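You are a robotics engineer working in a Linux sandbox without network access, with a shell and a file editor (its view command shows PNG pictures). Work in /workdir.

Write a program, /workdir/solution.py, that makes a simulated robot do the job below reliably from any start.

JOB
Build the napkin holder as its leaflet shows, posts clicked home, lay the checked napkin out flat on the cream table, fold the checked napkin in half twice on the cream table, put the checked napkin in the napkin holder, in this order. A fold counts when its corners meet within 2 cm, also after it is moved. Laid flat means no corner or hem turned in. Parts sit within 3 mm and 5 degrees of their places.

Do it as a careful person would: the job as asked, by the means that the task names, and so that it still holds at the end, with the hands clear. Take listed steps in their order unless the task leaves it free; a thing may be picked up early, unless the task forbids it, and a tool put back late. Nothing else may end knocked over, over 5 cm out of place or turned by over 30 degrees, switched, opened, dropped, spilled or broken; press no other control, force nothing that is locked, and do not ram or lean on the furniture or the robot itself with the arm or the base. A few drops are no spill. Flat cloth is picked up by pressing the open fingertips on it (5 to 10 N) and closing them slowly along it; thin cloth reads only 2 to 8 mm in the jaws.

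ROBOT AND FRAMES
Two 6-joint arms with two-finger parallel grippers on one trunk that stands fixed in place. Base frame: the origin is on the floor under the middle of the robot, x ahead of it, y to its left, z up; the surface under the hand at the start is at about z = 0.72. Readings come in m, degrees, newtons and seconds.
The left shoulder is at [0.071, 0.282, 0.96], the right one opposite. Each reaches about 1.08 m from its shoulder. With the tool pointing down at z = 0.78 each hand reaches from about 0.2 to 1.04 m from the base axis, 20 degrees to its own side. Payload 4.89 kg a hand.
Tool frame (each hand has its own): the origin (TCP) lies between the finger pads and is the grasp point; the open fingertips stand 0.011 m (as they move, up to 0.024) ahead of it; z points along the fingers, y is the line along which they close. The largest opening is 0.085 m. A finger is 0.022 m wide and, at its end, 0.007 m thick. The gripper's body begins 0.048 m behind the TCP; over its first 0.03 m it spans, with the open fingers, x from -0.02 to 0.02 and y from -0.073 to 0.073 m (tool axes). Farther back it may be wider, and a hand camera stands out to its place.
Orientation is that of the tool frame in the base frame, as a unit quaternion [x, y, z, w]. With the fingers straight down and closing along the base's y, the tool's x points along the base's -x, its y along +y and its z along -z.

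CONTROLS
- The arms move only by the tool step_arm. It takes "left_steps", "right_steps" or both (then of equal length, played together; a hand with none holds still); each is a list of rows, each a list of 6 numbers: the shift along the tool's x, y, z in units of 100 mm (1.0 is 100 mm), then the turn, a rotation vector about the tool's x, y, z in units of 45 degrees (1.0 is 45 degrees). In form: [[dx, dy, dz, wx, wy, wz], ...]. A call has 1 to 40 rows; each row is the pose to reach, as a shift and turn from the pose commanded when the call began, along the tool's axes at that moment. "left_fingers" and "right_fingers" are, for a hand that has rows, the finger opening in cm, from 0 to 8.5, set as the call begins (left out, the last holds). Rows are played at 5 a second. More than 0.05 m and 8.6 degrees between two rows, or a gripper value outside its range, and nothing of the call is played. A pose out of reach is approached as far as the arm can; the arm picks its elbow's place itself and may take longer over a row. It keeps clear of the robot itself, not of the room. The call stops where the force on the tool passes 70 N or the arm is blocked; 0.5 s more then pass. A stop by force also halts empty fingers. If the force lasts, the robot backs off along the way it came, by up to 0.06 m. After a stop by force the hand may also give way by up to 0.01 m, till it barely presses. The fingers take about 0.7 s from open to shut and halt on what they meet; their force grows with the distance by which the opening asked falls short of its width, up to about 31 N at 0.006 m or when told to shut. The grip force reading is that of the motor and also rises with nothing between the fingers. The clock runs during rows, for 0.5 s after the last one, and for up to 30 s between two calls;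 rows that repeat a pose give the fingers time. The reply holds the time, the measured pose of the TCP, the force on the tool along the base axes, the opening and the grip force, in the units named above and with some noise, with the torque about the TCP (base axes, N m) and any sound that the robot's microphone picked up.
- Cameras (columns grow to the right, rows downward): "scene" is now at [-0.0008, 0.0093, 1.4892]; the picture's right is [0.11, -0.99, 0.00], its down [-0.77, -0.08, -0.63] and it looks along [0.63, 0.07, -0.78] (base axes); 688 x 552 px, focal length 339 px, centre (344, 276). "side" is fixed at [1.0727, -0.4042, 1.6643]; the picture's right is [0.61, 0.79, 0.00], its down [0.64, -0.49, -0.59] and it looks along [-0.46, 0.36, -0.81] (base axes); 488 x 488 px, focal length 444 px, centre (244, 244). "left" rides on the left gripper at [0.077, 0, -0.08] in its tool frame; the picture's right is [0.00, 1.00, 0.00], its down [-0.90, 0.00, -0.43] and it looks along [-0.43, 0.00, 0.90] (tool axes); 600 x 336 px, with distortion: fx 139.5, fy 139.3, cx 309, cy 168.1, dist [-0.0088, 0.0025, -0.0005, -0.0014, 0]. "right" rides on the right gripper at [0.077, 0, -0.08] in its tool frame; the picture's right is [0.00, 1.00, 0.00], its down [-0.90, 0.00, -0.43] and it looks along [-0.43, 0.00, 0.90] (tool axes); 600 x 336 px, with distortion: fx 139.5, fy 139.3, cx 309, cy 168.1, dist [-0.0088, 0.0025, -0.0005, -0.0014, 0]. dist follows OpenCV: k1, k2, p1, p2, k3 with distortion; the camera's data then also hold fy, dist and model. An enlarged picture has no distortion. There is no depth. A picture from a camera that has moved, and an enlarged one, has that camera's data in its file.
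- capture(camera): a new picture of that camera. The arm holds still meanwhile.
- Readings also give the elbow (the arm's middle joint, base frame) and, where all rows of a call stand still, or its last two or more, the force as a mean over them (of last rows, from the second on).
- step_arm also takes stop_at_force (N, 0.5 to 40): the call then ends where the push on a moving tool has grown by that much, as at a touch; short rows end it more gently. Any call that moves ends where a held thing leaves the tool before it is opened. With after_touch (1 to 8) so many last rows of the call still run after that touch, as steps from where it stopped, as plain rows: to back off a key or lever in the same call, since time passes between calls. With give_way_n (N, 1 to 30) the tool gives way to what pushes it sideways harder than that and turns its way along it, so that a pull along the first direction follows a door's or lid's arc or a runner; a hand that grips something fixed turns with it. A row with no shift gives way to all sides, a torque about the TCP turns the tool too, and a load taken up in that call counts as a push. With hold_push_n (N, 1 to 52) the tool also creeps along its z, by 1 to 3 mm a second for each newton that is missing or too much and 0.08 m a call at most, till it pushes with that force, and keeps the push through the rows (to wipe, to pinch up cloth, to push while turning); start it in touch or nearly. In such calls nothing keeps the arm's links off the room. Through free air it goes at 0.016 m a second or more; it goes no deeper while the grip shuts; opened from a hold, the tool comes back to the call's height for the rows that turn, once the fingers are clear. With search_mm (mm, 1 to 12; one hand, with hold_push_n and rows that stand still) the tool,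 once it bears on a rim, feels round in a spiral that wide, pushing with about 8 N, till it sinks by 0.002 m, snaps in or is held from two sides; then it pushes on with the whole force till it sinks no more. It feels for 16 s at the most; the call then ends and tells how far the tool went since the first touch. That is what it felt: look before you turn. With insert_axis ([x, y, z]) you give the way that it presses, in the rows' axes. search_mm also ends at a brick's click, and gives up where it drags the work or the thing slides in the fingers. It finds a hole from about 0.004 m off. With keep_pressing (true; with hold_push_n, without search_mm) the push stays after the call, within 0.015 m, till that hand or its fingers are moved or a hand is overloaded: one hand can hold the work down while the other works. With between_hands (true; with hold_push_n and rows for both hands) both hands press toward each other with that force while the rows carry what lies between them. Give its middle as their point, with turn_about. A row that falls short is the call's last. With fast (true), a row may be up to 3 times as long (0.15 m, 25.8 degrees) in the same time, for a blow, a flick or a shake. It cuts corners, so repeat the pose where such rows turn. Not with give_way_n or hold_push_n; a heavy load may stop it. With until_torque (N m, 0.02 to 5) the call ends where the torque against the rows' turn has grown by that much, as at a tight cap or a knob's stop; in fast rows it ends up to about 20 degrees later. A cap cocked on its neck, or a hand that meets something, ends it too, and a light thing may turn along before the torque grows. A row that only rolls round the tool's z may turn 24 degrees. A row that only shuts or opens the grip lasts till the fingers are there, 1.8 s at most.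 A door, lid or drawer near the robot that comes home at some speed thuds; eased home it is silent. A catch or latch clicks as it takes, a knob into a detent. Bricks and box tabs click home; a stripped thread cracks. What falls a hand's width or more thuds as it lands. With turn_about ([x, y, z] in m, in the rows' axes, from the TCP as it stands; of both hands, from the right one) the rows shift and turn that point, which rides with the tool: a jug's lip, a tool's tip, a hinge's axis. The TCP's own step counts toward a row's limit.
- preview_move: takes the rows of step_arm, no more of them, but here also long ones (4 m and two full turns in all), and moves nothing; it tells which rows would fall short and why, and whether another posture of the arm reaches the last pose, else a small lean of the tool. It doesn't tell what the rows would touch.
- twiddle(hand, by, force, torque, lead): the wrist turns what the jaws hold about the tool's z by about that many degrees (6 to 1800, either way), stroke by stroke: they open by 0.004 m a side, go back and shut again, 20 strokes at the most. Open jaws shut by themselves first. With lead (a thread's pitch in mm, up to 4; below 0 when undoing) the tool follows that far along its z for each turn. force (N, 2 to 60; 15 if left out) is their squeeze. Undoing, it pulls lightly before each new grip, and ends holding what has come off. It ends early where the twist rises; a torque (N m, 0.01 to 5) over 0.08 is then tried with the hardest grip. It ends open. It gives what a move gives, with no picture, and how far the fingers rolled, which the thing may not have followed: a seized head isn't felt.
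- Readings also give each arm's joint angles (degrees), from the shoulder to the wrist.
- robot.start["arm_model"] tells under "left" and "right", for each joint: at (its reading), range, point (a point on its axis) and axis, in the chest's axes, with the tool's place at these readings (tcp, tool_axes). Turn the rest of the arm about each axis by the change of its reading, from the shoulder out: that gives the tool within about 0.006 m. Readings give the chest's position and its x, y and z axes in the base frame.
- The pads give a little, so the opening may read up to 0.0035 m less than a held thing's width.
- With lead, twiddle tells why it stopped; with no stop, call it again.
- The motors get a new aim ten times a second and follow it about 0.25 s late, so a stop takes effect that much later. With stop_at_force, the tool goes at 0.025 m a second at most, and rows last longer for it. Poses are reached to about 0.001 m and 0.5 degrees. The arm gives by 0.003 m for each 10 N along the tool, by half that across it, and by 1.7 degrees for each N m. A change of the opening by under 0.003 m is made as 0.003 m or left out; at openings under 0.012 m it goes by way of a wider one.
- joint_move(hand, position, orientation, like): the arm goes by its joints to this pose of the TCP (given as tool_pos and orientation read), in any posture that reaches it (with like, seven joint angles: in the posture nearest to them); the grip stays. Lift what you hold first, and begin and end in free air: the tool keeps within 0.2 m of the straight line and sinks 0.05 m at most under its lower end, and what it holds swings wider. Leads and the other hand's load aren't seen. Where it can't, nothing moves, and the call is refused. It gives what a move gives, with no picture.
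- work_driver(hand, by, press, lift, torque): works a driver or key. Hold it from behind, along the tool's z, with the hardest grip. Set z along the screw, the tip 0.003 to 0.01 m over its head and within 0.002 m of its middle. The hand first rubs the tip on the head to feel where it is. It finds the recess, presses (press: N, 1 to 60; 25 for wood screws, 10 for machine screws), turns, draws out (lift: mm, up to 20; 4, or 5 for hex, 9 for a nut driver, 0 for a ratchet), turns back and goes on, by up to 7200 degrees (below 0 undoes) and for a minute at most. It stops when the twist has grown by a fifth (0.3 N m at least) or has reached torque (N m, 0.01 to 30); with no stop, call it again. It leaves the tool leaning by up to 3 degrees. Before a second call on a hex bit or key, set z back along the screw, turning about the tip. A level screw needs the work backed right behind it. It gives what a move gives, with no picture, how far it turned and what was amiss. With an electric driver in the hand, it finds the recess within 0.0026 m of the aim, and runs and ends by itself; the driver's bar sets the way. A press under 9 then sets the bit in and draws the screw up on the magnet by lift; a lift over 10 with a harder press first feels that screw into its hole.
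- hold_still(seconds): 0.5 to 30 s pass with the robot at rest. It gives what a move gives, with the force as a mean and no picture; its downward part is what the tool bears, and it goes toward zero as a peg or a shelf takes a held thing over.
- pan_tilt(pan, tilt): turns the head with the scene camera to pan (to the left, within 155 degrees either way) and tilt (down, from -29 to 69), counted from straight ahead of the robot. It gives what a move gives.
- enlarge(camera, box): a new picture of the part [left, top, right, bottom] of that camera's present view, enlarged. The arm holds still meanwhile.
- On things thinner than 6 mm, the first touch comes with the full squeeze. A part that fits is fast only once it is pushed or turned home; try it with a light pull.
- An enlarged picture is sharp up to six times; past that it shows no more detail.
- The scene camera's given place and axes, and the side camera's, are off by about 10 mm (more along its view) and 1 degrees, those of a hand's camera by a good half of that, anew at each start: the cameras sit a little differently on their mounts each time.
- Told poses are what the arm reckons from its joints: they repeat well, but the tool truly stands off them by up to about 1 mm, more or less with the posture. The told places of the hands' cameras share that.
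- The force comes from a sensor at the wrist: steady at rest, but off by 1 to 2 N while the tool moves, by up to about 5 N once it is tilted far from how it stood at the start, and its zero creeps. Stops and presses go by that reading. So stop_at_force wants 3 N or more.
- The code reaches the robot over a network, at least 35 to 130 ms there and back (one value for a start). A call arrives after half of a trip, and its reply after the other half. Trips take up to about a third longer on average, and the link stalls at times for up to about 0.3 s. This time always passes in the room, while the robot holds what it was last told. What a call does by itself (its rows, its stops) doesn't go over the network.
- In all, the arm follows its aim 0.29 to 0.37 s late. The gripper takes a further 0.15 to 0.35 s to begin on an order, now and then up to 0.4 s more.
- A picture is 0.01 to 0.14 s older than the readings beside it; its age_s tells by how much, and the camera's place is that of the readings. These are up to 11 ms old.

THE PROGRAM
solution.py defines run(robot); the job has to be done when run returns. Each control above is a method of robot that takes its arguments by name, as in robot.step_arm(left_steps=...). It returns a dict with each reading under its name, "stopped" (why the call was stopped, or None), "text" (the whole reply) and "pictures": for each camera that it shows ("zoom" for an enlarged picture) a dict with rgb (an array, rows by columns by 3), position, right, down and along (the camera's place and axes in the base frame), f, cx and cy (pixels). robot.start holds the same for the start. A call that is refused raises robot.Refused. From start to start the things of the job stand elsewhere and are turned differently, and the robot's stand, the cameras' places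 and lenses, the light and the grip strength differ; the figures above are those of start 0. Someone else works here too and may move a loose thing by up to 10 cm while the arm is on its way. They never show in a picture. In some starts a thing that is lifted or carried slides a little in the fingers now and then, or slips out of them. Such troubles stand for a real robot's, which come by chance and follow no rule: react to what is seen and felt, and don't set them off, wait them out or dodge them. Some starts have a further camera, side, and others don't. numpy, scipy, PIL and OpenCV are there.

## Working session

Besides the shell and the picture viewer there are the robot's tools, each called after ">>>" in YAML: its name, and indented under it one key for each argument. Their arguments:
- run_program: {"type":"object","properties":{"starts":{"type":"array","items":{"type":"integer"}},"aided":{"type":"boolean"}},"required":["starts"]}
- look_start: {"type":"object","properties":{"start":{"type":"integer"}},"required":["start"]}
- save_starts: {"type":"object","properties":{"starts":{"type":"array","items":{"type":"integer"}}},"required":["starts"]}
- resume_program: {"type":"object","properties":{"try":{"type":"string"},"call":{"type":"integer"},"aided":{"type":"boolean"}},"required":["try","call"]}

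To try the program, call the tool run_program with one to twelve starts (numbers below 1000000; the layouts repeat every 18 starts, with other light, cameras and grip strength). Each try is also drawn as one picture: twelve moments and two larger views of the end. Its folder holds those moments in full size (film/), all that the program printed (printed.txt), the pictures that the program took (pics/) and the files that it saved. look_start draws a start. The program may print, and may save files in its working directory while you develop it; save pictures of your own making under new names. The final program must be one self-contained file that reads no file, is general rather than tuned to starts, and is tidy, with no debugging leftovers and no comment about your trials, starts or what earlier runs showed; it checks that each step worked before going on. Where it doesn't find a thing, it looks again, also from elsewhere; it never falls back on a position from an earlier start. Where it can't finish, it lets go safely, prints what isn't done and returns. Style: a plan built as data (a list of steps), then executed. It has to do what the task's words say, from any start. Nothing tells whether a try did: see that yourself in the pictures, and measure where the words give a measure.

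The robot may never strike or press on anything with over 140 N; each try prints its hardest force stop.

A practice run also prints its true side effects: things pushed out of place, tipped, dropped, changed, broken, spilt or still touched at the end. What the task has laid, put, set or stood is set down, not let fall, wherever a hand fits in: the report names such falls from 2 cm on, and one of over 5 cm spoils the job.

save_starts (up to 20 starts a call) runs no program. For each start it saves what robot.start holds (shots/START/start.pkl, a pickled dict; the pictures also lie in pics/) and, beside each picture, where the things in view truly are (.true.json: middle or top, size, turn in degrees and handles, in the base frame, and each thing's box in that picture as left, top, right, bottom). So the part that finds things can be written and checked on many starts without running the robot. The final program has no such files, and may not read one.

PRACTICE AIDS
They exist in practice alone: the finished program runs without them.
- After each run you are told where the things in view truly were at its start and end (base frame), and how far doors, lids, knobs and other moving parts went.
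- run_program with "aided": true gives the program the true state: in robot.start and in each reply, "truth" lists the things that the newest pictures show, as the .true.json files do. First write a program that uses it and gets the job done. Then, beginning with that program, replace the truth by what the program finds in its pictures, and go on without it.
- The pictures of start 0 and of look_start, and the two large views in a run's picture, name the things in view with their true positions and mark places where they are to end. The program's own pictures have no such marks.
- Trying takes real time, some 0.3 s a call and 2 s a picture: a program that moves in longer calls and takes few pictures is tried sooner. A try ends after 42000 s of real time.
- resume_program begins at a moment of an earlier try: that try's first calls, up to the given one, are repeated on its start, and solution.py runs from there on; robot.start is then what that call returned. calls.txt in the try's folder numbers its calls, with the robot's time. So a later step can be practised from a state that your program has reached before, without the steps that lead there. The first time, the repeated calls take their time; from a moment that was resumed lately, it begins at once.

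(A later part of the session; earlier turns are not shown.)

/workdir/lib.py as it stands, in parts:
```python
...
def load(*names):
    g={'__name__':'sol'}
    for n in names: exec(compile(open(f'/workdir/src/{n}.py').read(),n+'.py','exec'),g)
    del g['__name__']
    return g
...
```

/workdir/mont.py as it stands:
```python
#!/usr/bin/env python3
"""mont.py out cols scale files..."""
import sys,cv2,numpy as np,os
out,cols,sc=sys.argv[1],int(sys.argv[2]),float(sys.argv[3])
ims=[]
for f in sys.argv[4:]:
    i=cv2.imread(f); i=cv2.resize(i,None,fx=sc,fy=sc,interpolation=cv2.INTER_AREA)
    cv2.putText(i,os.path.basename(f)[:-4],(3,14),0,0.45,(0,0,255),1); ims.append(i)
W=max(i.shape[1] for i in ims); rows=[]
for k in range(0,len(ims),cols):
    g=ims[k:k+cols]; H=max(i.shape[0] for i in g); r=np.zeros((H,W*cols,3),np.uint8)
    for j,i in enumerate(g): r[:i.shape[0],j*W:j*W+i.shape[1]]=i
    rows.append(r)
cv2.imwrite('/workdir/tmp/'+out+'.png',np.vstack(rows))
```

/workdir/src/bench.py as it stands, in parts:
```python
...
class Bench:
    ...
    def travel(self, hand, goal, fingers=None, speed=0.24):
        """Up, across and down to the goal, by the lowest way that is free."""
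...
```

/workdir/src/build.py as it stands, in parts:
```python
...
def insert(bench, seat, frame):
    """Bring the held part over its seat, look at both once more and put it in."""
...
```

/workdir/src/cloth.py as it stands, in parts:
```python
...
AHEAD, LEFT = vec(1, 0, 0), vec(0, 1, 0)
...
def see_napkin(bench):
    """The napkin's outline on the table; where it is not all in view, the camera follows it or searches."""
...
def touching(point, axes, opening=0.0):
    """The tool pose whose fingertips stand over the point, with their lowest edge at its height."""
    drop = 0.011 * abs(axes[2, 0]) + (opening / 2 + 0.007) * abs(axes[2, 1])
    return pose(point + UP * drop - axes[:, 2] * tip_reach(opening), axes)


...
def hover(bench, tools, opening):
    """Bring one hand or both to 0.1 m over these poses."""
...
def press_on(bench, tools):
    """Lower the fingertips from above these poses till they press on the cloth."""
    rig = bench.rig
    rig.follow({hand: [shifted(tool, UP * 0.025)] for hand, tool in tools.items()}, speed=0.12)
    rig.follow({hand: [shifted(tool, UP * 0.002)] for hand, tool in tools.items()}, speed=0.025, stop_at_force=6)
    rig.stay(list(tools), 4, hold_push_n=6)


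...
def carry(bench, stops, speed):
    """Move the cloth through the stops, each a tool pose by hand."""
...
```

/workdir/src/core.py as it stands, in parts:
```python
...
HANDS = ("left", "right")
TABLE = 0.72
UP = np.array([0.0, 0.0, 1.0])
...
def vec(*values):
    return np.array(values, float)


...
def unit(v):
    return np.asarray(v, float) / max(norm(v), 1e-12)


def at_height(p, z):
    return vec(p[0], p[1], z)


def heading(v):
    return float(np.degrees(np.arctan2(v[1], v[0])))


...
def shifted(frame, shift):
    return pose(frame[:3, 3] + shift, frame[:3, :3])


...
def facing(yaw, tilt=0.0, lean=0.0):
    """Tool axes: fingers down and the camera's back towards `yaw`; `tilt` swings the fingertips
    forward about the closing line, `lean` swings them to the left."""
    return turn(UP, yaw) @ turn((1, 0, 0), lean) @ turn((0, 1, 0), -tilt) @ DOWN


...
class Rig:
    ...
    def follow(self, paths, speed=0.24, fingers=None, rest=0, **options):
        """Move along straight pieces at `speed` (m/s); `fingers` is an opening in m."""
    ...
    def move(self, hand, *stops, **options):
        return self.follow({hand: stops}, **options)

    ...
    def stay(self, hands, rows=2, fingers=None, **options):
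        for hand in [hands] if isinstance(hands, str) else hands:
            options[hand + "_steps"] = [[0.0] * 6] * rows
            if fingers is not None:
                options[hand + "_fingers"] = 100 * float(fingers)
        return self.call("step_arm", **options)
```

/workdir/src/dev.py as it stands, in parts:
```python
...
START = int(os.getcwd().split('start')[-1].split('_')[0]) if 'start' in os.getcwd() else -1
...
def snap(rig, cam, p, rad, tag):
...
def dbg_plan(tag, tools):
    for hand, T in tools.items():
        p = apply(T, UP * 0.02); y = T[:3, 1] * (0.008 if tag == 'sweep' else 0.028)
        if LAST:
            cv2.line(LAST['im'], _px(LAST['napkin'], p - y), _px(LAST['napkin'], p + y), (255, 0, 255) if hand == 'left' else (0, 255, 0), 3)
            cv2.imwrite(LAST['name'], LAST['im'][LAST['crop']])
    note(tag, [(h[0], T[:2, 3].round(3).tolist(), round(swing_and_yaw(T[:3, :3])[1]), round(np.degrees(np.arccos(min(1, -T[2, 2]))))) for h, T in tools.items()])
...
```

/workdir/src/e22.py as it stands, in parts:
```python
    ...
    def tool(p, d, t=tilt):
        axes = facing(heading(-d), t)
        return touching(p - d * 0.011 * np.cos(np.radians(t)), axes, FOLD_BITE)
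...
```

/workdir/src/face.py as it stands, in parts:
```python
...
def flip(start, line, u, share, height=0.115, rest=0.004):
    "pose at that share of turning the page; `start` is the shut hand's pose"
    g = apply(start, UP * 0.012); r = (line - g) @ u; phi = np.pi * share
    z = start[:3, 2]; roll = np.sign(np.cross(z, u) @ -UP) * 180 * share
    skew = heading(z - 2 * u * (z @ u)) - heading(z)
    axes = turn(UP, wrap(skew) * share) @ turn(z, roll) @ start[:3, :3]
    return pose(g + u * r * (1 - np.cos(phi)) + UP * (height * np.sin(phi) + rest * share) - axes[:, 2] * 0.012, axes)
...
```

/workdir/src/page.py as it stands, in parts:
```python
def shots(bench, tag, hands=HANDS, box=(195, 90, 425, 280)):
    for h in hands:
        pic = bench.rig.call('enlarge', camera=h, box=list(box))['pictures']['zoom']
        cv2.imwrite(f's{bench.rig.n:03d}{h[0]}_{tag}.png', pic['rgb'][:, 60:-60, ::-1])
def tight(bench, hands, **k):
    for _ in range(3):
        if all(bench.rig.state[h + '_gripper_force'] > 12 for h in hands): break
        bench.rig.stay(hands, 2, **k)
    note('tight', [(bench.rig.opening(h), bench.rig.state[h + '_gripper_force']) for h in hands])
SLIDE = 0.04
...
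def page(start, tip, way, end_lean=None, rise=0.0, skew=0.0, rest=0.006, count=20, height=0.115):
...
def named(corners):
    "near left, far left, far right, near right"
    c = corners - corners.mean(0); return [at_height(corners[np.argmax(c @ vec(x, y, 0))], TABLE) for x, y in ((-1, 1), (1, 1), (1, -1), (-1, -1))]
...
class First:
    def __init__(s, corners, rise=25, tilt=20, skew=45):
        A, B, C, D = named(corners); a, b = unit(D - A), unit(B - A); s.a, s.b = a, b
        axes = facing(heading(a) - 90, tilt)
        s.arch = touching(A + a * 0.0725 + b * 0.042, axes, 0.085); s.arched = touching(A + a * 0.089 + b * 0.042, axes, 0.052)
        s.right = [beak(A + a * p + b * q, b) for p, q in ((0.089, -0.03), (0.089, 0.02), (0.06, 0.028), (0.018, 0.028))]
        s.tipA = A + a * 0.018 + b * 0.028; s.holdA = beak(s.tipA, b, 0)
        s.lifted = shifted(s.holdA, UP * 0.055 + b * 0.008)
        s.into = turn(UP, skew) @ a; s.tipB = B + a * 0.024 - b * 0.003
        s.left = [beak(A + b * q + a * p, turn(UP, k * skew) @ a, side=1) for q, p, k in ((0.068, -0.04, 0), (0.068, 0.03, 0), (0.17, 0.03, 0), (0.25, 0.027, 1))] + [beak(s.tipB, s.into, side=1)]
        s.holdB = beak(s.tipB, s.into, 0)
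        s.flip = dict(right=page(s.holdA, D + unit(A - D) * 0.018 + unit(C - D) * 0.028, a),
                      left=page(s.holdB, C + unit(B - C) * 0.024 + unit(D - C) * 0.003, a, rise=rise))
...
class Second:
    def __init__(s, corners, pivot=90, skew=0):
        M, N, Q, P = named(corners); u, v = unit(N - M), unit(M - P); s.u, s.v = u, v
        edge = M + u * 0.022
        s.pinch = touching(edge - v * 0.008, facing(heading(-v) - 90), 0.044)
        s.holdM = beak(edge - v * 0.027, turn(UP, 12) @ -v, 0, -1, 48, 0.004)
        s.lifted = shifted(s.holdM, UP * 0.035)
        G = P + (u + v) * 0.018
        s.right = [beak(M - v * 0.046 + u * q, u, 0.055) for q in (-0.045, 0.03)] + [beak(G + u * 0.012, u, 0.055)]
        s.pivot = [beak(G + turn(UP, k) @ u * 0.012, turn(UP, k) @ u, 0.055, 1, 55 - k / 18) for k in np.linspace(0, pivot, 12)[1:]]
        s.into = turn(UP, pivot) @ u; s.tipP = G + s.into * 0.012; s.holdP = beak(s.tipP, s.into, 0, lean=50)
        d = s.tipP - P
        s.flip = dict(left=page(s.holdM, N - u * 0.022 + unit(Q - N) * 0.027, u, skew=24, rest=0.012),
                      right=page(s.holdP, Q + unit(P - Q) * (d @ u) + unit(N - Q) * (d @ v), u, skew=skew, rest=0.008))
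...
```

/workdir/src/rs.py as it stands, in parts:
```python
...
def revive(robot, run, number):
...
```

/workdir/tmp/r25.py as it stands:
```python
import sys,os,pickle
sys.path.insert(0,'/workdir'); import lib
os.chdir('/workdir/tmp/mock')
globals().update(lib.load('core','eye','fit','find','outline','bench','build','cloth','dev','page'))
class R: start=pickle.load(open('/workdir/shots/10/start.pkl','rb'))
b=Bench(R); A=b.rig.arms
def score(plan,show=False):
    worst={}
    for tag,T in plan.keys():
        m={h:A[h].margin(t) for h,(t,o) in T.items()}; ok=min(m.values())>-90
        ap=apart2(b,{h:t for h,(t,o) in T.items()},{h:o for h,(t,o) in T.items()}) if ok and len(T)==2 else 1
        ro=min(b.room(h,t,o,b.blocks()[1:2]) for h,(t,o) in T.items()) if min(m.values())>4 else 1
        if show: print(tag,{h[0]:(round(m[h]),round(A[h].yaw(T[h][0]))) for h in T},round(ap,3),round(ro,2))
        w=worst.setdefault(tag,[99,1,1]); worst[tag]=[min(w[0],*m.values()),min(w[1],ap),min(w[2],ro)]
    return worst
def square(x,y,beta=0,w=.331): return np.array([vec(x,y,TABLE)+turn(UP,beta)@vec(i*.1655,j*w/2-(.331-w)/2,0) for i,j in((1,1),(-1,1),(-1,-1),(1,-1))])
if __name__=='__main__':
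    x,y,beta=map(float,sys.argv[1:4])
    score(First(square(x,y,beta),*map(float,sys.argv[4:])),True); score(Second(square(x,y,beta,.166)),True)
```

```bash
cd /workdir && cat src/dev.py src/rs.py src/main.py src/e23.py show.sh mk.py mkdev.sh
```

```text
import os, time, pickle
np.set_printoptions(precision=4, suppress=True, linewidth=150)
START = int(os.getcwd().split('start')[-1].split('_')[0]) if 'start' in os.getcwd() else -1
T0 = time.time()
_call = Rig.call
def _logged(self, name, **k):
    r = _call(self, name, **k)
    self.n = getattr(self, 'n', 0) + 1
    extra = [l for l in r['text'].split('\n') if not l.startswith(('t:', 'left_', 'right_', 'chest', 'head', 'left j', 'right j')) and 'times; it has' not in l]
    with open('log.txt', 'a') as f:
        f.write(f"#{self.n} t={self.state['t']} real={time.time()-T0:.0f} {name} " + str({a: (len(b) if a.endswith('_steps') else b) for a, b in k.items()}) + ''.join(
            f" | {h[0]} {self.state[h+'_tool_pos']} F{self.state[h+'_ft_force']} o={self.state[h+'_opening']} g={self.state[h+'_gripper_force']}" for h in HANDS if h + '_steps' in k) + ' ' + ' / '.join(extra) + '\n')
    return r
Rig.call = _logged
def note(*a):
    with open('log.txt', 'a') as f:
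        print('   >>', *a, file=f)
def truth(rig, name):
    return [t for t in rig.state.get('truth', []) if t['name'] == name]
def snap(rig, cam, p, rad, tag):
    "dev picture about world point p"
    if cam in HANDS:
        c = dict(f=139.5, cx=309, cy=168); d = apply(np.linalg.inv(rig.tool(cam)), p) - vec(.077, 0, -.08)
        v = vec(d[1], d @ vec(-.903, 0, -.43), d @ vec(-.43, 0, .903)); W, H = 600, 336
    else:
        if not hasattr(rig, 'sc') or rig.sc[0] != rig.state['head pan, tilt']:
            rig.sc = rig.state['head pan, tilt'], rig.call('capture', camera='scene')['pictures']['scene']
        c = rig.sc[1]; d = p - c['position']; v = vec(d @ c['right'], d @ c['down'], d @ c['along']); H, W = c['rgb'].shape[:2]
    u = c['cx'] + c['f'] * v[0] / v[2]; w = c['cy'] + c['f'] * v[1] / v[2]; r = c['f'] * rad / v[2]
    rx = min(r * W / H, W / 2); r = min(r, H / 2); u = np.clip(u, rx, W - rx); w = np.clip(w, r, H - r)
    pic = rig.call('enlarge', camera=cam, box=[int(u - rx), int(w - r), int(u + rx), int(w + r)])['pictures']['zoom']
    cv2.imwrite(f's{rig.n:03d}_{tag}.png', pic['rgb'][:, :, ::-1])
    return pic
def dbg(view, tag, *things):
    global DBG
    DBG = globals().get('DBG', 0) + 1
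    k = 2 if tag == 'stock' else 1
    im = cv2.resize(view.rgb, None, fx=k, fy=k, interpolation=cv2.INTER_CUBIC)
    for shape, frame in things:
        for p in visible_edges(view, shape, frame, [t for t in things if t[0] is not shape])[1]:
            cv2.circle(im, (int((p[0] * k + (k - 1) / 2) * 8), int((p[1] * k + (k - 1) / 2) * 8)), 5, (0, 255, 0), -1, cv2.LINE_AA, 3)
    cv2.imwrite(f'd{DBG:03d}_{tag}.jpg', im[:, :, ::-1])
    pickle.dump((dict(rgb=view.rgb, told=view.told, frame=view.frame, f=view.f, centre=view.centre, white=view.white, fingers=[(s.boxes, f) for s, f in view.fingers]), [(s.boxes, f) for s, f in things]), open(f'd{DBG:03d}_{tag}.pkl', 'wb'))
    note('pic', DBG, tag)
LAST = {}
def _px(napkin, p):
    c = napkin.plan.cells(p); return int((napkin.plan.count - c[1]) * 2), int((napkin.plan.count - c[0]) * 2)
def dbg_cloth(bench, view, napkin, whole):
    global DBG
    DBG = globals().get('DBG', 0) + 1
    t = truth(bench.rig, 'checked napkin'); t = t[0] if t else None
    pickle.dump((dict(rgb=view.rgb, told=view.told, frame=view.frame, f=view.f, centre=view.centre, white=view.white, fingers=[(s.boxes, f) for s, f in view.fingers]), []), open(f'd{DBG:03d}_cloth.pkl', 'wb'))
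    pickle.dump(dict(truth=t, table=bench.table, holder=bench.holder, spot=bench.spot, trail=bench.trail, back=(bench.back, bench.back_end), middle=None if napkin is None else napkin.middle, call=bench.rig.n, fitted=list(bench.fitted), eyes={h: (e.mount, e.trim, e.white, e.lens.f, e.lens.centre) for h, e in bench.eyes.items()}, more={k: v for k, v in vars(bench).items() if k not in ('rig', 'eyes', 'fitted', 'loose', 'load')}), open(f'd{DBG:03d}_state.pk', 'wb'))
    if napkin is None:
        cv2.imwrite(f'c{DBG:03d}.jpg', view.rgb[:, :, ::-1]); return note('pic', DBG, 'no napkin')
    im = np.nan_to_num(napkin.plan.draw(view, view.rgb.astype(np.float32)))[::-1, ::-1, ::-1].astype(np.uint8)
    im = cv2.resize(im, None, fx=2, fy=2, interpolation=cv2.INTER_CUBIC)
    for p in napkin.rim[::3]: cv2.circle(im, _px(napkin, p), 1, (0, 255, 255), -1)
    sq = napkin.share > 0.6
    if sq: cv2.polylines(im, [np.array([_px(napkin, p) for p in napkin.corners])], True, (0, 160, 0), 1)
    for k, p in enumerate(t['own_corners'] if t else []): cv2.circle(im, _px(napkin, np.array(p)), 5, (0, 0, 255), 2); cv2.putText(im, str(k), _px(napkin, np.array(p) + (0.01, 0, 0)), 0, 0.6, (0, 0, 255), 2)
    _, a, b = napkin.box()
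    text = f"#{bench.rig.n} a={napkin.share:.3f} box={norm(a):.3f}x{norm(b):.3f}" + (f" gap={max(g[0] for g in napkin.gaps()):.3f} sq={int(napkin.roughly_square)}" if sq else '') + (f" open={t['lies_open']} top={t['top_z']}" if t else '')
    u, v = _px(napkin, napkin.middle); u, v = np.clip(u, 270, 630), np.clip(v, 270, 630)
    LAST.update(im=im, napkin=napkin, name=f'c{DBG:03d}.jpg', crop=(slice(v - 270, v + 270), slice(u - 270, u + 270)))
    cv2.putText(im, text, (u - 268, v + 262), 0, 0.48, (0, 0, 0), 3); cv2.putText(im, text, (u - 268, v + 262), 0, 0.48, (255, 255, 255), 1)
    cv2.imwrite(LAST['name'], im[LAST['crop']])
    c = np.array(t['own_corners']) if t else None
    note('cloth', DBG, text, '' if whole else 'CUT', '' if t is None else f"d={[round(1000 * norm(c[i] - c[j])) for i, j in ((0, 1), (1, 2), (2, 3), (3, 0), (0, 2), (1, 3))]} z={(1000 * (c[:, 2] - TABLE)).round().astype(int).tolist()}")
def dbg_plan(tag, tools):
    for hand, T in tools.items():
        p = apply(T, UP * 0.02); y = T[:3, 1] * (0.008 if tag == 'sweep' else 0.028)
        if LAST:
            cv2.line(LAST['im'], _px(LAST['napkin'], p - y), _px(LAST['napkin'], p + y), (255, 0, 255) if hand == 'left' else (0, 255, 0), 3)
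            cv2.imwrite(LAST['name'], LAST['im'][LAST['crop']])
    note(tag, [(h[0], T[:2, 3].round(3).tolist(), round(swing_and_yaw(T[:3, :3])[1]), round(np.degrees(np.arccos(min(1, -T[2, 2]))))) for h, T in tools.items()])
def dbg_map(free):
    cv2.imwrite('map.png', cv2.resize(free[::-1, ::-1].astype(np.uint8) * 255, None, fx=2, fy=2, interpolation=cv2.INTER_NEAREST))
class Revived:
    def __init__(self, robot, start): self._r, self.start = robot, start
    def __getattr__(self, n): return getattr(self._r, n)
def revive(robot, run, number):
    "a Bench as it was at picture `number` of that run"
    s = pickle.load(open(f'/workdir/runs/{run}/d{number:03d}_state.pk', 'rb'))
    start = dict(pickle.load(open('/workdir/shots/0/start.pkl', 'rb'))); start.update({k: v for k, v in robot.start.items() if k != 'pictures'})
    if 'eyes' not in s:
        start['pictures'] = {h: robot.capture(camera=h)['pictures'][h] for h in HANDS}
    bench = Bench(Revived(robot, start))
    if 'eyes' in s:
        for h in HANDS:
            e = bench.eyes[h]; e.mount, e.trim, e.white, e.lens.f, e.lens.centre = s['eyes'][h]
        bench.fitted = {k: POST if k[0] == 'post' else SLAT for k in s['fitted']}
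        for k, v in s['more'].items(): setattr(bench, k, v)
    else:
        for l in open(f'/workdir/runs/{run}/log.txt'):
            if '>> calib' in l:
                bench.eyes[l.split()[2]].trim = jolted(np.eye(4), np.array(l.split('[')[1].split(']')[0].split(), float) / 1000)
        bench.fitted = {k: POST if k[0] == 'post' else SLAT for k in SEATS}
    bench.table, bench.holder, bench.spot, bench.trail = s['table'], s['holder'], s['spot'], s['trail']
    bench.back, bench.back_end = s['back']
    bench.napkin = None if s['middle'] is None else at_height(s['middle'], TABLE)
    return bench
def peek(bench, hand, middle, distance=0.4):
    "picture of the napkin by this hand, leaving the other where it is"
    if 1:
        side = SIDES[hand]
        tool = bench.eyes[hand].aim(middle, distance, facing(0, 0, -side * 25), 0.07)
        bench.travel(hand, tool, fingers=0.085)
        view = bench.eyes[hand].look(area(middle, 0.24, 0))
    napkin, whole = trace(view, middle, lambda p: inside(bench.table, p) > -0.02)
    dbg_cloth(bench, view, napkin, whole)
    return napkin


# ---------------------------------------------------------------- the plan

Step = collections.namedtuple("Step", "name action arguments recovery attempts")


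def recover_part(bench):
    sort_out_parts(bench)


def recover_napkin(bench):
    """Put the cloth down; tells the step to go back to if its folds are lost."""
    put_cloth_down(bench)
    return LAY_FLAT if bench.folds < 0 else None


def clear_hands(bench):
    for hand in HANDS:
        bench.park(hand)


LAY_FLAT = Step("lay the napkin out flat", lay_flat, (), recover_napkin, 2)
PLAN = [
    Step("find the base and its parts", get_bearings, (), None, 3),
    Step("click the far left post home", fit_part, (("post", 0),), recover_part, 5),
    Step("click the far right post home", fit_part, (("post", 3),), recover_part, 5),
    Step("click the near left post home", fit_part, (("post", 1),), recover_part, 5),
    Step("click the near right post home", fit_part, (("post", 2),), recover_part, 5),
    Step("slide the left slat in", fit_part, (LEFT_SLAT,), recover_part, 5),
    Step("slide the right slat in", fit_part, (RIGHT_SLAT,), recover_part, 5),
    Step("slide the near slat in", fit_part, (NEAR_SLAT,), recover_part, 5),
    Step("slide the far slat in", fit_part, (FAR_SLAT,), recover_part, 5),
    Step("make room for the napkin", make_room, (), None, 3),
    LAY_FLAT,
    Step("fold the napkin in half", fold_once, (), recover_napkin, 5),
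    Step("fold the napkin in half again", fold_again, (), recover_napkin, 5),
    Step("put the napkin in the holder", put_away, (), recover_napkin, 4),
    Step("take the hands away", clear_hands, (), None, 2),
]


def run(robot):
    bench, failures, index, recovery = Bench(robot), collections.Counter(), 0, None
    while index < len(PLAN):
        step = PLAN[index]
        try:
            earlier, recovery = recovery and recovery(bench), None
            if earlier:
                index = PLAN.index(earlier)
                continue
            note('STEP', step.name, round(time.time() - T0))
            step.action(bench, *step.arguments)
            index += 1
        except (Trouble, robot.Refused) as trouble:
            print(f"{step.name}: {trouble}")
            note('TROUBLE', trouble)
            failures[index] += 1
            recovery = step.recovery
            if failures[index] >= step.attempts:
                print("Not done:", "; ".join(step.name for step in PLAN[index:]))
                return
    print("Done.", round(time.time() - T0))
def run(robot):
    bench = revive(robot, *{28: ('032_start28', 74), 32: ('032_start32', 72)}[START])
    napkin = see_napkin(bench)
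    napkin = fold1(bench, napkin, vec(0.775, 0.10, TABLE))
    fold2(bench, napkin)
#!/bin/bash
# show.sh [cols scale]: notes and pictures of the newest run
cd /workdir; date; r=$(ls -d runs/[0-9]* | tail -1); echo $r
grep -E ">> " $r/log.txt | grep -v ">> pic" | cut -c7-170; grep -hE "short|limit|blocked|passed" $r/log.txt | cut -c1-40,150-330 | head -5; tail -3 $r/printed.txt
./mont.py out ${1:-4} ${2:-0.7} $(ls -tr $r/c[0-9]*.jpg $r/s*.png 2>/dev/null)
#!/usr/bin/env python3
import sys
open('/workdir/solution.py','w').write('\n'.join(open('/workdir/src/'+n+'.py').read() for n in sys.argv[1:]))
compile(open('/workdir/solution.py').read(),'solution.py','exec')
./mk.py core eye fit find outline bench build cloth dev main
```

```bash
cd /workdir && cat > tmp/r26.py <<'E'
import sys; sys.path.insert(0,'/workdir/tmp')
from r25 import *
for rise,skew in ((0,45),(25,45),(45,45),(25,60)):
    print('rise',rise,'skew',skew)
    for x in (.5,.56,.62,.7,.77,.83):
        row=[]
        for y in (0,.06,.12,.18,.24):
            w=score(First(square(x,y,0),rise,20,skew))
            k=min(w,key=lambda k:w[k][0]); a=min(w,key=lambda k:w[k][1])
            row.append(f"{w[k][0]:4.0f}{k[:2]} {w[a][1]*1000:4.0f}{a[:2]}")
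        print(x,' | '.join(row))
E
python3 tmp/r26.py; python3 tmp/r25.py .797 .12 0 25
```

```text
rise 0 skew 45
0.5   15fl   13tr |   11ar  -16tr |    4ar  -67tr |   -3ar  -95tr |   -1en  -76fl
0.56   15fl   13tr |   10ar   13tr |    3ar  -25tr |   -3ar  -48tr |   -1en  -53tr
0.62    7fl   13tr |    8ar   13tr |    2ar   13tr |   -4ar   12tr |   -2en   -0tr
0.7  -90fl   13tr |  -90fl   13tr |    1ar   13tr |   -4ar   13tr |   -2en   13tr
0.77  -90fl   13tr |  -90fl   13tr |  -90fl   13tr |   -4ar   13tr |   -3en   13tr
0.83  -90fl   13tr |  -90fl   13tr |  -90fl   13tr |  -90fl   13tr |  -90A   16en
rise 25 skew 45
0.5   15fl   13tr |   11ar  -16tr |    4ar  -67tr |   -3ar  -95tr |   -1en  -78fl
0.56   15ar   13tr |   10ar   13tr |    3ar  -25tr |   -3ar  -48tr |   -1en  -53tr
0.62   13ar   13tr |    8ar   13tr |    2ar   13tr |   -4ar   12tr |   -2en   -0tr
0.7    7fl   13tr |    6ar   13tr |    1ar   13tr |   -4ar   13tr |   -2en   13tr
0.77  -90fl   13tr |  -90fl   13tr |    1ar   13tr |   -4ar   13tr |   -3en   13tr
0.83  -90fl   13tr |  -90fl   13tr |  -90fl   13tr |   -4ar   13tr |  -90A   16en
rise 45 skew 45
0.5   15fl   13tr |   11ar  -16tr |    4ar  -67tr |   -3ar  -95tr |   -1en  -81fl
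0.56   15ar   13tr |   10ar   13tr |    3ar  -25tr |   -3ar  -48tr |   -1en  -53tr
0.62   13ar   13tr |    8ar   13tr |    2ar   13tr |   -4ar   12tr |   -2en   -0tr
0.7   11ar   13tr |    6ar   13tr |    1ar   13tr |   -4ar   13tr |   -2en   13tr
0.77  -90fl   13tr |    5ar   13tr |    1ar   13tr |   -4ar   13tr |   -3en   13tr
0.83  -90fl   13tr |  -90fl   13tr |    0ar   13tr |   -4ar   13tr |  -90A   16en
rise 25 skew 60
0.5   15fl   13tr |   11ar  -16tr |    4ar  -67tr |   -3ar  -95tr |   -1en  -75fl
0.56   15ar   13tr |   10ar   13tr |    3ar  -25tr |   -3ar  -48tr |   -1en  -53tr
0.62   13ar   13tr |    8ar   13tr |    2ar    5tr |   -4ar   -5tr |   -2en  -15tr
0.7   11ar   13tr |    6ar   13tr |    1ar    7tr |   -4ar   -1tr |   -2en  -10tr
0.77  -90fl   13tr |    5ar   13fl |    1ar    8tr |   -4ar    1tr |   -3en   -6tr
0.83  -90fl   13tr |  -90fl   13tr |    0ar    9tr |   -4ar    2tr |  -90A    9fl
arch {'l': (1, -180)} 1 1
enter {'l': (2, -180), 'r': (31, 90)} 0.048 1
enter {'l': (2, -180), 'r': (33, 90)} 0.016 1
A {'r': (31, 90)} 1 0.07
trace {'l': (20, 0), 'r': (31, 90)} 0.031 0.07
trace {'l': (18, 0), 'r': (31, 90)} 0.013 0.07
trace {'l': (17, 0), 'r': (31, 90)} 0.047 0.07
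trace {'l': (28, 45), 'r': (31, 90)} 0.047 0.07
trace {'l': (29, 45), 'r': (31, 90)} 0.08 0.07
flip {'l': (42, 29), 'r': (31, 54)} 0.09 0.08
flip {'l': (56, 12), 'r': (34, 18)} 0.085 0.13
flip {'l': (47, -4), 'r': (38, -18)} 0.07 0.19
flip {'l': (30, -20), 'r': (43, -54)} 0.056 0.21
flip {'l': (4, -36), 'r': (45, -90)} 0.053 1
pinch {'l': (11, -180)} 1 0.38
trace2 {'l': (13, -168), 'r': (36, 90)} 0.019 0.16
trace2 {'l': (13, -168), 'r': (39, 90)} 0.004 0.2
trace2 {'l': (13, -168), 'r': (46, 90)} 0.092 0.24
trace2 {'l': (13, -168), 'r': (55, 115)} 0.088 0.26
trace2 {'l': (13, -168), 'r': (36, 147)} 0.065 0.31
trace2 {'l': (13, -168), 'r': (8, 180)} 0.056 0.34
flip2 {'l': (23, -132), 'r': (20, 144)} 0.088 0.37
flip2 {'l': (23, -96), 'r': (20, 108)} 0.09 0.44
flip2 {'l': (23, -60), 'r': (20, 72)} 0.092 0.53
flip2 {'l': (23, -24), 'r': (20, 36)} 0.097 0.6
flip2 {'l': (23, 12), 'r': (13, 0)} 0.1 0.63
```

```bash
cd /workdir && python3 - <<'E'
s=open('src/page.py').read()
s=s.replace("def __init__(s, corners, rise=25, tilt=20, skew=45):","def __init__(s, corners, rise=25, tilt=20, skew=45, twist=12):")
s=s.replace("axes = facing(heading(a) - 90, tilt)","axes = facing(heading(a) - 90 + twist, tilt)")
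s=s.replace("def __init__(s, corners, pivot=90, skew=0):","def __init__(s, corners, pivot=80, skew=0, twist=12):")
s=s.replace("s.pinch = touching(edge - v * 0.008, facing(heading(-v) - 90), 0.044)","s.pinch = touching(edge - v * 0.008, facing(heading(-v) - 90 + twist / 2), 0.044)")
open('src/page.py','w').write(s)
E
python3 tmp/r25.py .797 .14 3 25
cat > src/e24.py <<'E'
def slide_napkin(bench, napkin, shift):
    rig = bench.rig; A, B, C, D = named(napkin.corners)
    pts = dict(right=A + vec(0.05, -0.04, 0), left=B + vec(-0.05, -0.04, 0))
    tools = dict(right=touching(pts['right'], facing(0), 0.04), left=touching(pts['left'], facing(0, 25), 0.04))
    tools['left'] = touching(pts['left'], facing(100, 0, -20), 0.0)
    tools['left'] = touching(pts['left'], facing(90, -20), 0.04)
    for h in ('left', 'right'): bench.travel(h, shifted(tools[h], UP * 0.1), fingers=0.04)
    press_on(bench, tools)
    rig.follow({h: [shifted(rig.tool(h), shift)] for h in HANDS}, speed=0.05, hold_push_n=4)
    rig.follow({h: [shifted(rig.tool(h), UP * 0.1 + LEFT * 0.0)] for h in HANDS}, speed=0.1)
    bench.napkin = bench.napkin + shift
    return see_napkin(bench)
def shut(bench, hand):
    bench.rig.stay(hand, 5, fingers=0); tight(bench, [hand])
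def withdraw(bench, opening=0.022):
    rig = bench.rig
    low = {h: rig.tool(h)[:3, 1] * -np.sign(rig.tool(h)[2, 1]) for h in HANDS}
    rig.follow({h: [shifted(rig.tool(h), -low[h] * 0.004)] for h in HANDS}, fingers=opening, rest=4)
    back = {h: -unit(at_height(rig.tool(h)[:3, 2], 0)) for h in HANDS}
    rig.follow({h: [shifted(rig.tool(h), back[h] * 0.045 + UP * 0.003), shifted(rig.tool(h), back[h] * 0.07 + UP * 0.1)] for h in HANDS}, speed=0.06)
def first_fold(bench, napkin):
    rig = bench.rig; p = First(napkin.corners)
    dbg_plan('arch', dict(left=p.arch))
    hover(bench, {'left': p.arch}, 0.085)
    press_on(bench, {'left': p.arch})
    rig.follow({'left': [shifted(rig.tool('left'), p.a * 0.0165)]}, speed=0.008, rest=2, fingers=0.052, hold_push_n=6)
    bench.travel('right', shifted(p.right[0], UP * 0.05 - p.b * 0.04), fingers=SLIDE)
    rig.move('right', shifted(p.right[0], UP * 0.01), p.right[0], speed=0.06, stop_at_force=6)
    shots(bench, 'arch')
    rig.move('right', p.right[1], speed=0.04, stop_at_force=6)
    shots(bench, 'in', ['right'])
    rig.follow({'left': [shifted(rig.tool('left'), -p.a * 0.0165)]}, speed=0.008, rest=2, fingers=0.085, hold_push_n=6)
    rig.move('left', shifted(rig.tool('left'), UP * 0.03), shifted(rig.tool('left'), UP * 0.12 - p.a * 0.12 + p.b * 0.05))
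    shots(bench, 'free', ['right'])
    rig.move('right', *p.right[2:], speed=0.04)
    shots(bench, 'atA', ['right'])
    shut(bench, 'right')
    rig.move('right', p.lifted, speed=0.06)
    bench.travel('left', shifted(p.left[0], UP * 0.05 - p.a * 0.03), fingers=SLIDE)
    rig.move('left', shifted(p.left[0], UP * 0.01), p.left[0], speed=0.06, stop_at_force=6)
    shots(bench, 'hem', ['left'])
    rig.move('left', p.left[1], speed=0.04, stop_at_force=6)
    shots(bench, 'under', ['left'])
    rig.move('left', *p.left[2:], speed=0.05)
    shots(bench, 'atB', ['left'])
    shut(bench, 'left')
    shots(bench, 'shutB', ['left'])
    stops = [dict(left=l, right=r) for l, r in zip(p.flip['left'], p.flip['right'])][2:]
    carry(bench, stops[:8], 0.12); snap(rig, 'scene', napkin.middle + UP * 0.06, 0.25, 'up')
    carry(bench, stops[8:], 0.12)
    shots(bench, 'down')
    withdraw(bench)
    bench.napkin = at_height(napkin.middle + p.a * 0.083, TABLE)
    return see_napkin(bench)
def run(robot):
    bench = revive(robot, *{28: ('032_start28', 74), 32: ('032_start32', 72)}[START])
    napkin = see_napkin(bench)
    napkin = slide_napkin(bench, napkin, LEFT * 0.15)
    napkin = first_fold(bench, napkin)
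E
./mk.py core eye fit find outline bench build cloth dev rs page e24
```

```text
arch {'l': (12, -165)} 1 0.48
enter {'l': (13, -165), 'r': (33, 93)} 0.042 0.07
enter {'l': (13, -165), 'r': (35, 93)} 0.015 0.11
A {'r': (33, 93)} 1 0.07
trace {'l': (20, 3), 'r': (33, 93)} 0.031 0.06
trace {'l': (17, 3), 'r': (33, 93)} 0.013 0.06
trace {'l': (17, 3), 'r': (33, 93)} 0.047 0.06
trace {'l': (29, 48), 'r': (33, 93)} 0.049 0.06
trace {'l': (29, 48), 'r': (33, 93)} 0.081 0.06
flip {'l': (42, 32), 'r': (33, 57)} 0.092 0.07
flip {'l': (57, 15), 'r': (36, 21)} 0.086 0.12
flip {'l': (49, -1), 'r': (41, -15)} 0.071 0.19
flip {'l': (31, -17), 'r': (45, -51)} 0.057 0.22
flip {'l': (7, -33), 'r': (47, -87)} 0.053 0.22
pinch {'l': (19, -171)} 1 0.38
trace2 {'l': (16, -165), 'r': (38, 93)} 0.019 0.16
trace2 {'l': (16, -165), 'r': (42, 93)} 0.004 0.2
trace2 {'l': (16, -165), 'r': (48, 93)} 0.092 0.25
trace2 {'l': (16, -165), 'r': (56, 115)} 0.09 0.27
trace2 {'l': (16, -165), 'r': (40, 144)} 0.069 0.31
trace2 {'l': (16, -165), 'r': (21, 173)} 0.056 0.33
flip2 {'l': (24, -129), 'r': (22, 141)} 0.087 0.36
flip2 {'l': (24, -93), 'r': (21, 109)} 0.09 0.43
flip2 {'l': (24, -57), 'r': (21, 77)} 0.092 0.52
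flip2 {'l': (24, -21), 'r': (1, 45)} 0.096 1
flip2 {'l': (24, 15), 'r': (-90, 13)} 1 1
```

>>> resume_program:
  try: "032_start28"
  call: 514
  aided: true

```text
start 28: the program crashed; ended at 1204 s after 43 calls; force stops 0; side effects: sh hinge1 tipped; sh hinge1 was pushed out of place; nh napkin is still touched; picture: runs/048_start28/film.png
truly, at the start (base frame, m): oak slat middle [0.68, -0.293, 0.736], turned -88.0 degrees; oak slat middle [0.626, -0.261, 0.736], turned -96.0 degrees; oak slat middle [0.819, -0.468, 0.736], turned -6.0 degrees; oak slat middle [0.829, -0.65, 0.736], turned -43.0 degrees; grooved post middle [0.691, -0.556, 0.735], turned -12.0 degrees; grooved post middle [0.809, -0.534, 0.735], turned -86.0 degrees; grooved post middle [0.64, -0.457, 0.735], turned 176.0 degrees; grooved post middle [0.655, -0.703, 0.735], turned 157.0 degrees; checked napkin middle [0.83, 0.104, 0.741], its own corners [[0.788, 0.104, 0.735], [0.884, 0.021, 0.722], [0.775, 0.104, 0.765], [0.743, 0.212, 0.721]], 16% lying open; cream table top [0.935, -0.62, 0.72], turned -90.0 degrees; napkin holder top [0.84, -0.305, 0.732], turned -90.0 degrees
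truly, at the end (base frame, m): oak slat middle [0.839, -0.499, 0.76], turned 1.0 degrees; oak slat middle [0.837, -0.278, 0.76], turned 1.0 degrees; oak slat middle [0.948, -0.386, 0.76], turned -89.0 degrees; oak slat middle [0.729, -0.389, 0.76], turned -89.0 degrees; grooved post middle [0.73, -0.5, 0.756], turned -89.0 degrees; grooved post middle [0.95, -0.497, 0.756], turned -179.0 degrees; grooved post middle [0.948, -0.277, 0.756], turned -179.0 degrees; grooved post middle [0.728, -0.28, 0.756], turned 90.0 degrees; checked napkin middle [0.811, 0.121, 0.734], its own corners [[0.967, 0.161, 0.84], [0.718, 0.144, 0.723], [0.631, -0.013, 0.721], [0.961, -0.022, 0.721]], 68% lying open; cream table top [0.935, -0.62, 0.72], turned -90.0 degrees; napkin holder top [0.839, -0.388, 0.732], turned -89.0 degrees; shutter rail middle [0.875, 0.51, 0.816], turned -90.0 degrees; brass hinge middle [0.766, 0.512, 0.773], turned -90.0 degrees; locking peg middle [0.81, 0.518, 0.751], turned -84.0 degrees; rail block middle [0.875, 0.55, 0.733], turned -90.0 degrees; shutter rail middle [0.875, 0.59, 0.816], turned -90.0 degrees
Traceback (most recent call last):
  File "solution.py", line 2221, in run
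    napkin = first_fold(bench, napkin)
  File "solution.py", line 2211, in first_fold
    carry(bench, stops[:8], 0.12); snap(rig, 'scene', napkin.middle + UP * 0.06, 0.25, 'up')
    ~~~~~^^^^^^^^^^^^^^^^^^^^^^^^
  File "solution.py", line 1661, in carry
    raise Trouble("the cloth has slipped from the fingers")
<run_path>.Trouble: the cloth has slipped from the fingers
```

```bash
cd /workdir && ./show.sh 4 0.8
```

```text
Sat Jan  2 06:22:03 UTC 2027
runs/048_start28
cloth 1 #3 a=1.009 box=0.338x0.336 gap=0.006 sq=1 open=0.97 top=0.738  d=[323, 326, 329, 329, 469, 456] z=[9, 18, 1, 1]
cloth 2 #13 a=1.010 box=0.338x0.333 gap=0.006 sq=1 open=0.97 top=0.74  d=[324, 328, 328, 331, 471, 455] z=[7, 19, 1, 1]
arch [('l', [0.68, 0.228], -167, 20)]
tight [(0.0008, 28.0)]
tight [(0.0016, 27.5)]
  File "solution.py", line 1661, in carry
    raise Trouble("the cloth has slipped from the fingers")
<run_path>.Trouble: the cloth has slipped from the fingers
```

View /workdir/tmp/out.png

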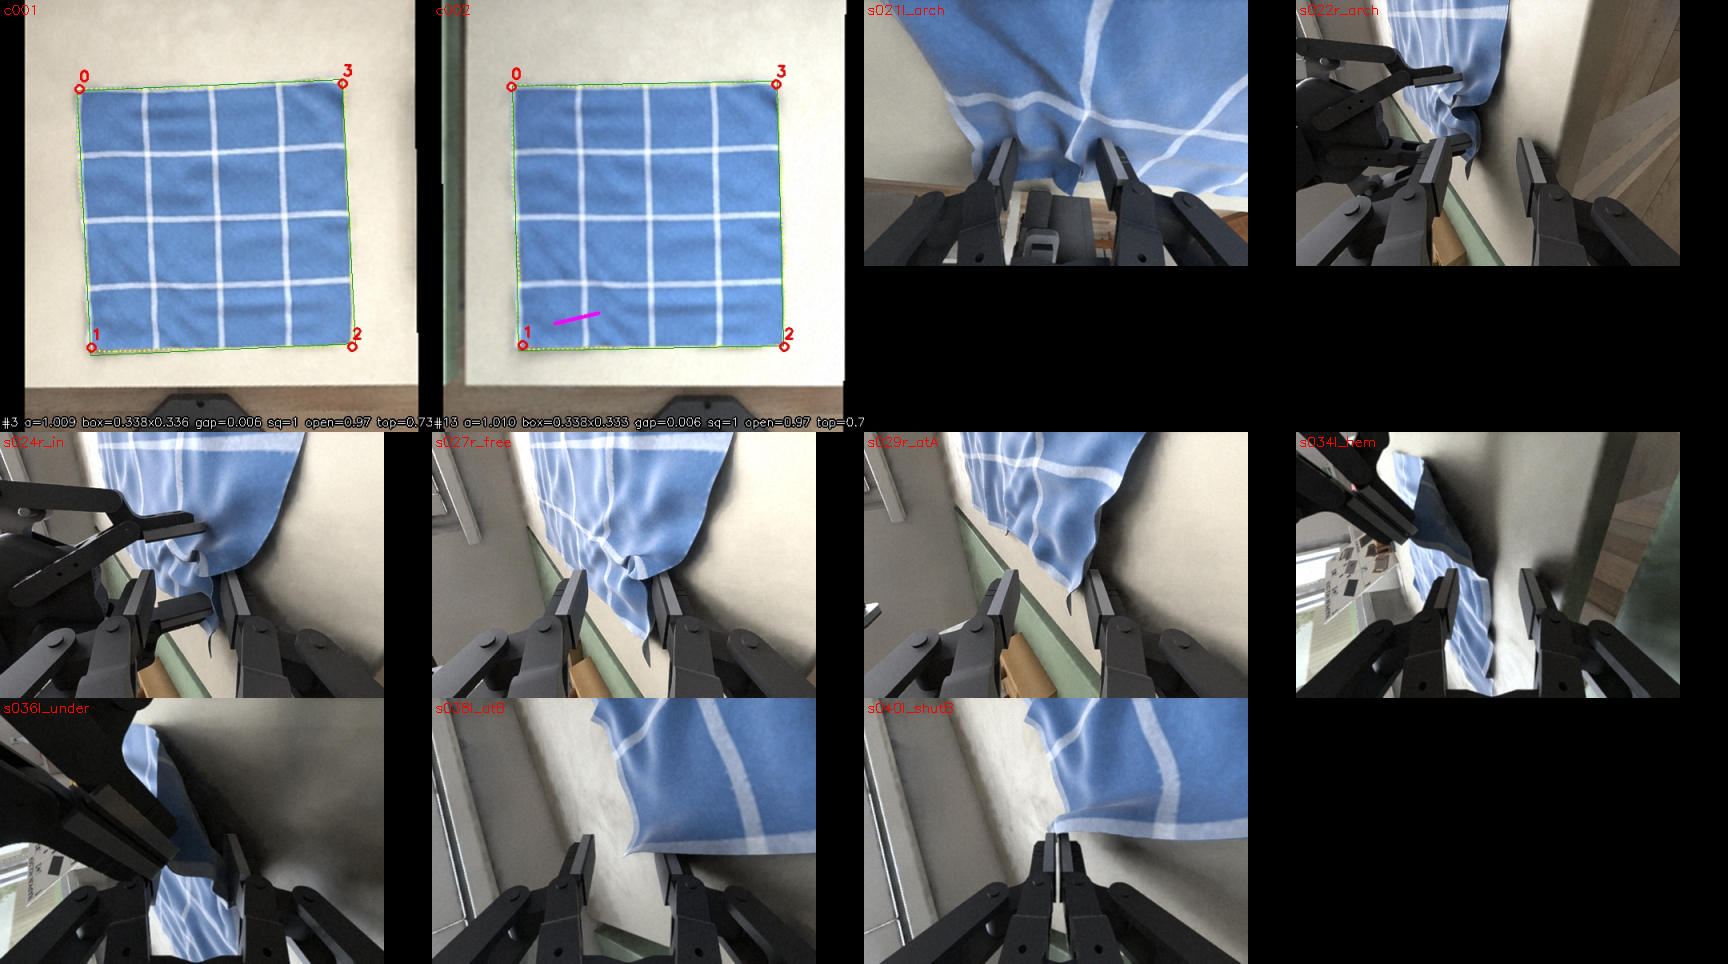

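```bash
cd /workdir && python3 - <<'E'
import json,glob,numpy as np
for s in range(18):
    th={}
    for f in glob.glob(f'shots/{s}/pics/*.true.json')+glob.glob(f'shots/{s}/*.true.json'):
        d=json.load(open(f)); d=d if isinstance(d,list) else d.get('things',d)
        for t in d:
            p=t.get('middle') or t.get('top')
            th[(t['name'],tuple(np.round(p,3)))]=t
    b=[t for k,t in th.items() if t['name']=='napkin holder'][0]['top']
    out=[]
    for (n,p),t in th.items():
        if p[1]-b[1]>.62: out.append(f"{n}({p[0]-b[0]+.245:.2f},{p[1]-b[1]-.66:.2f},{p[2]:.2f}){np.round(t.get('size',[]),2).tolist()}")
    print(s,np.round(b[:2],2),'; '.join(sorted(out,key=lambda o:float(o.split(',')[1]))[:5]))
E
./mont.py out 3 1.0 $(for s in 10 14 4 11 7 0; do ls shots/$s/pics/*scene.png shots/$s/*scene.png 2>/dev/null | head -1; done)
```

```text
Traceback (most recent call last):
  File "<stdin>", line 8, in <module>
TypeError: unsupported operand type(s) for *: 'NoneType' and 'float'
```

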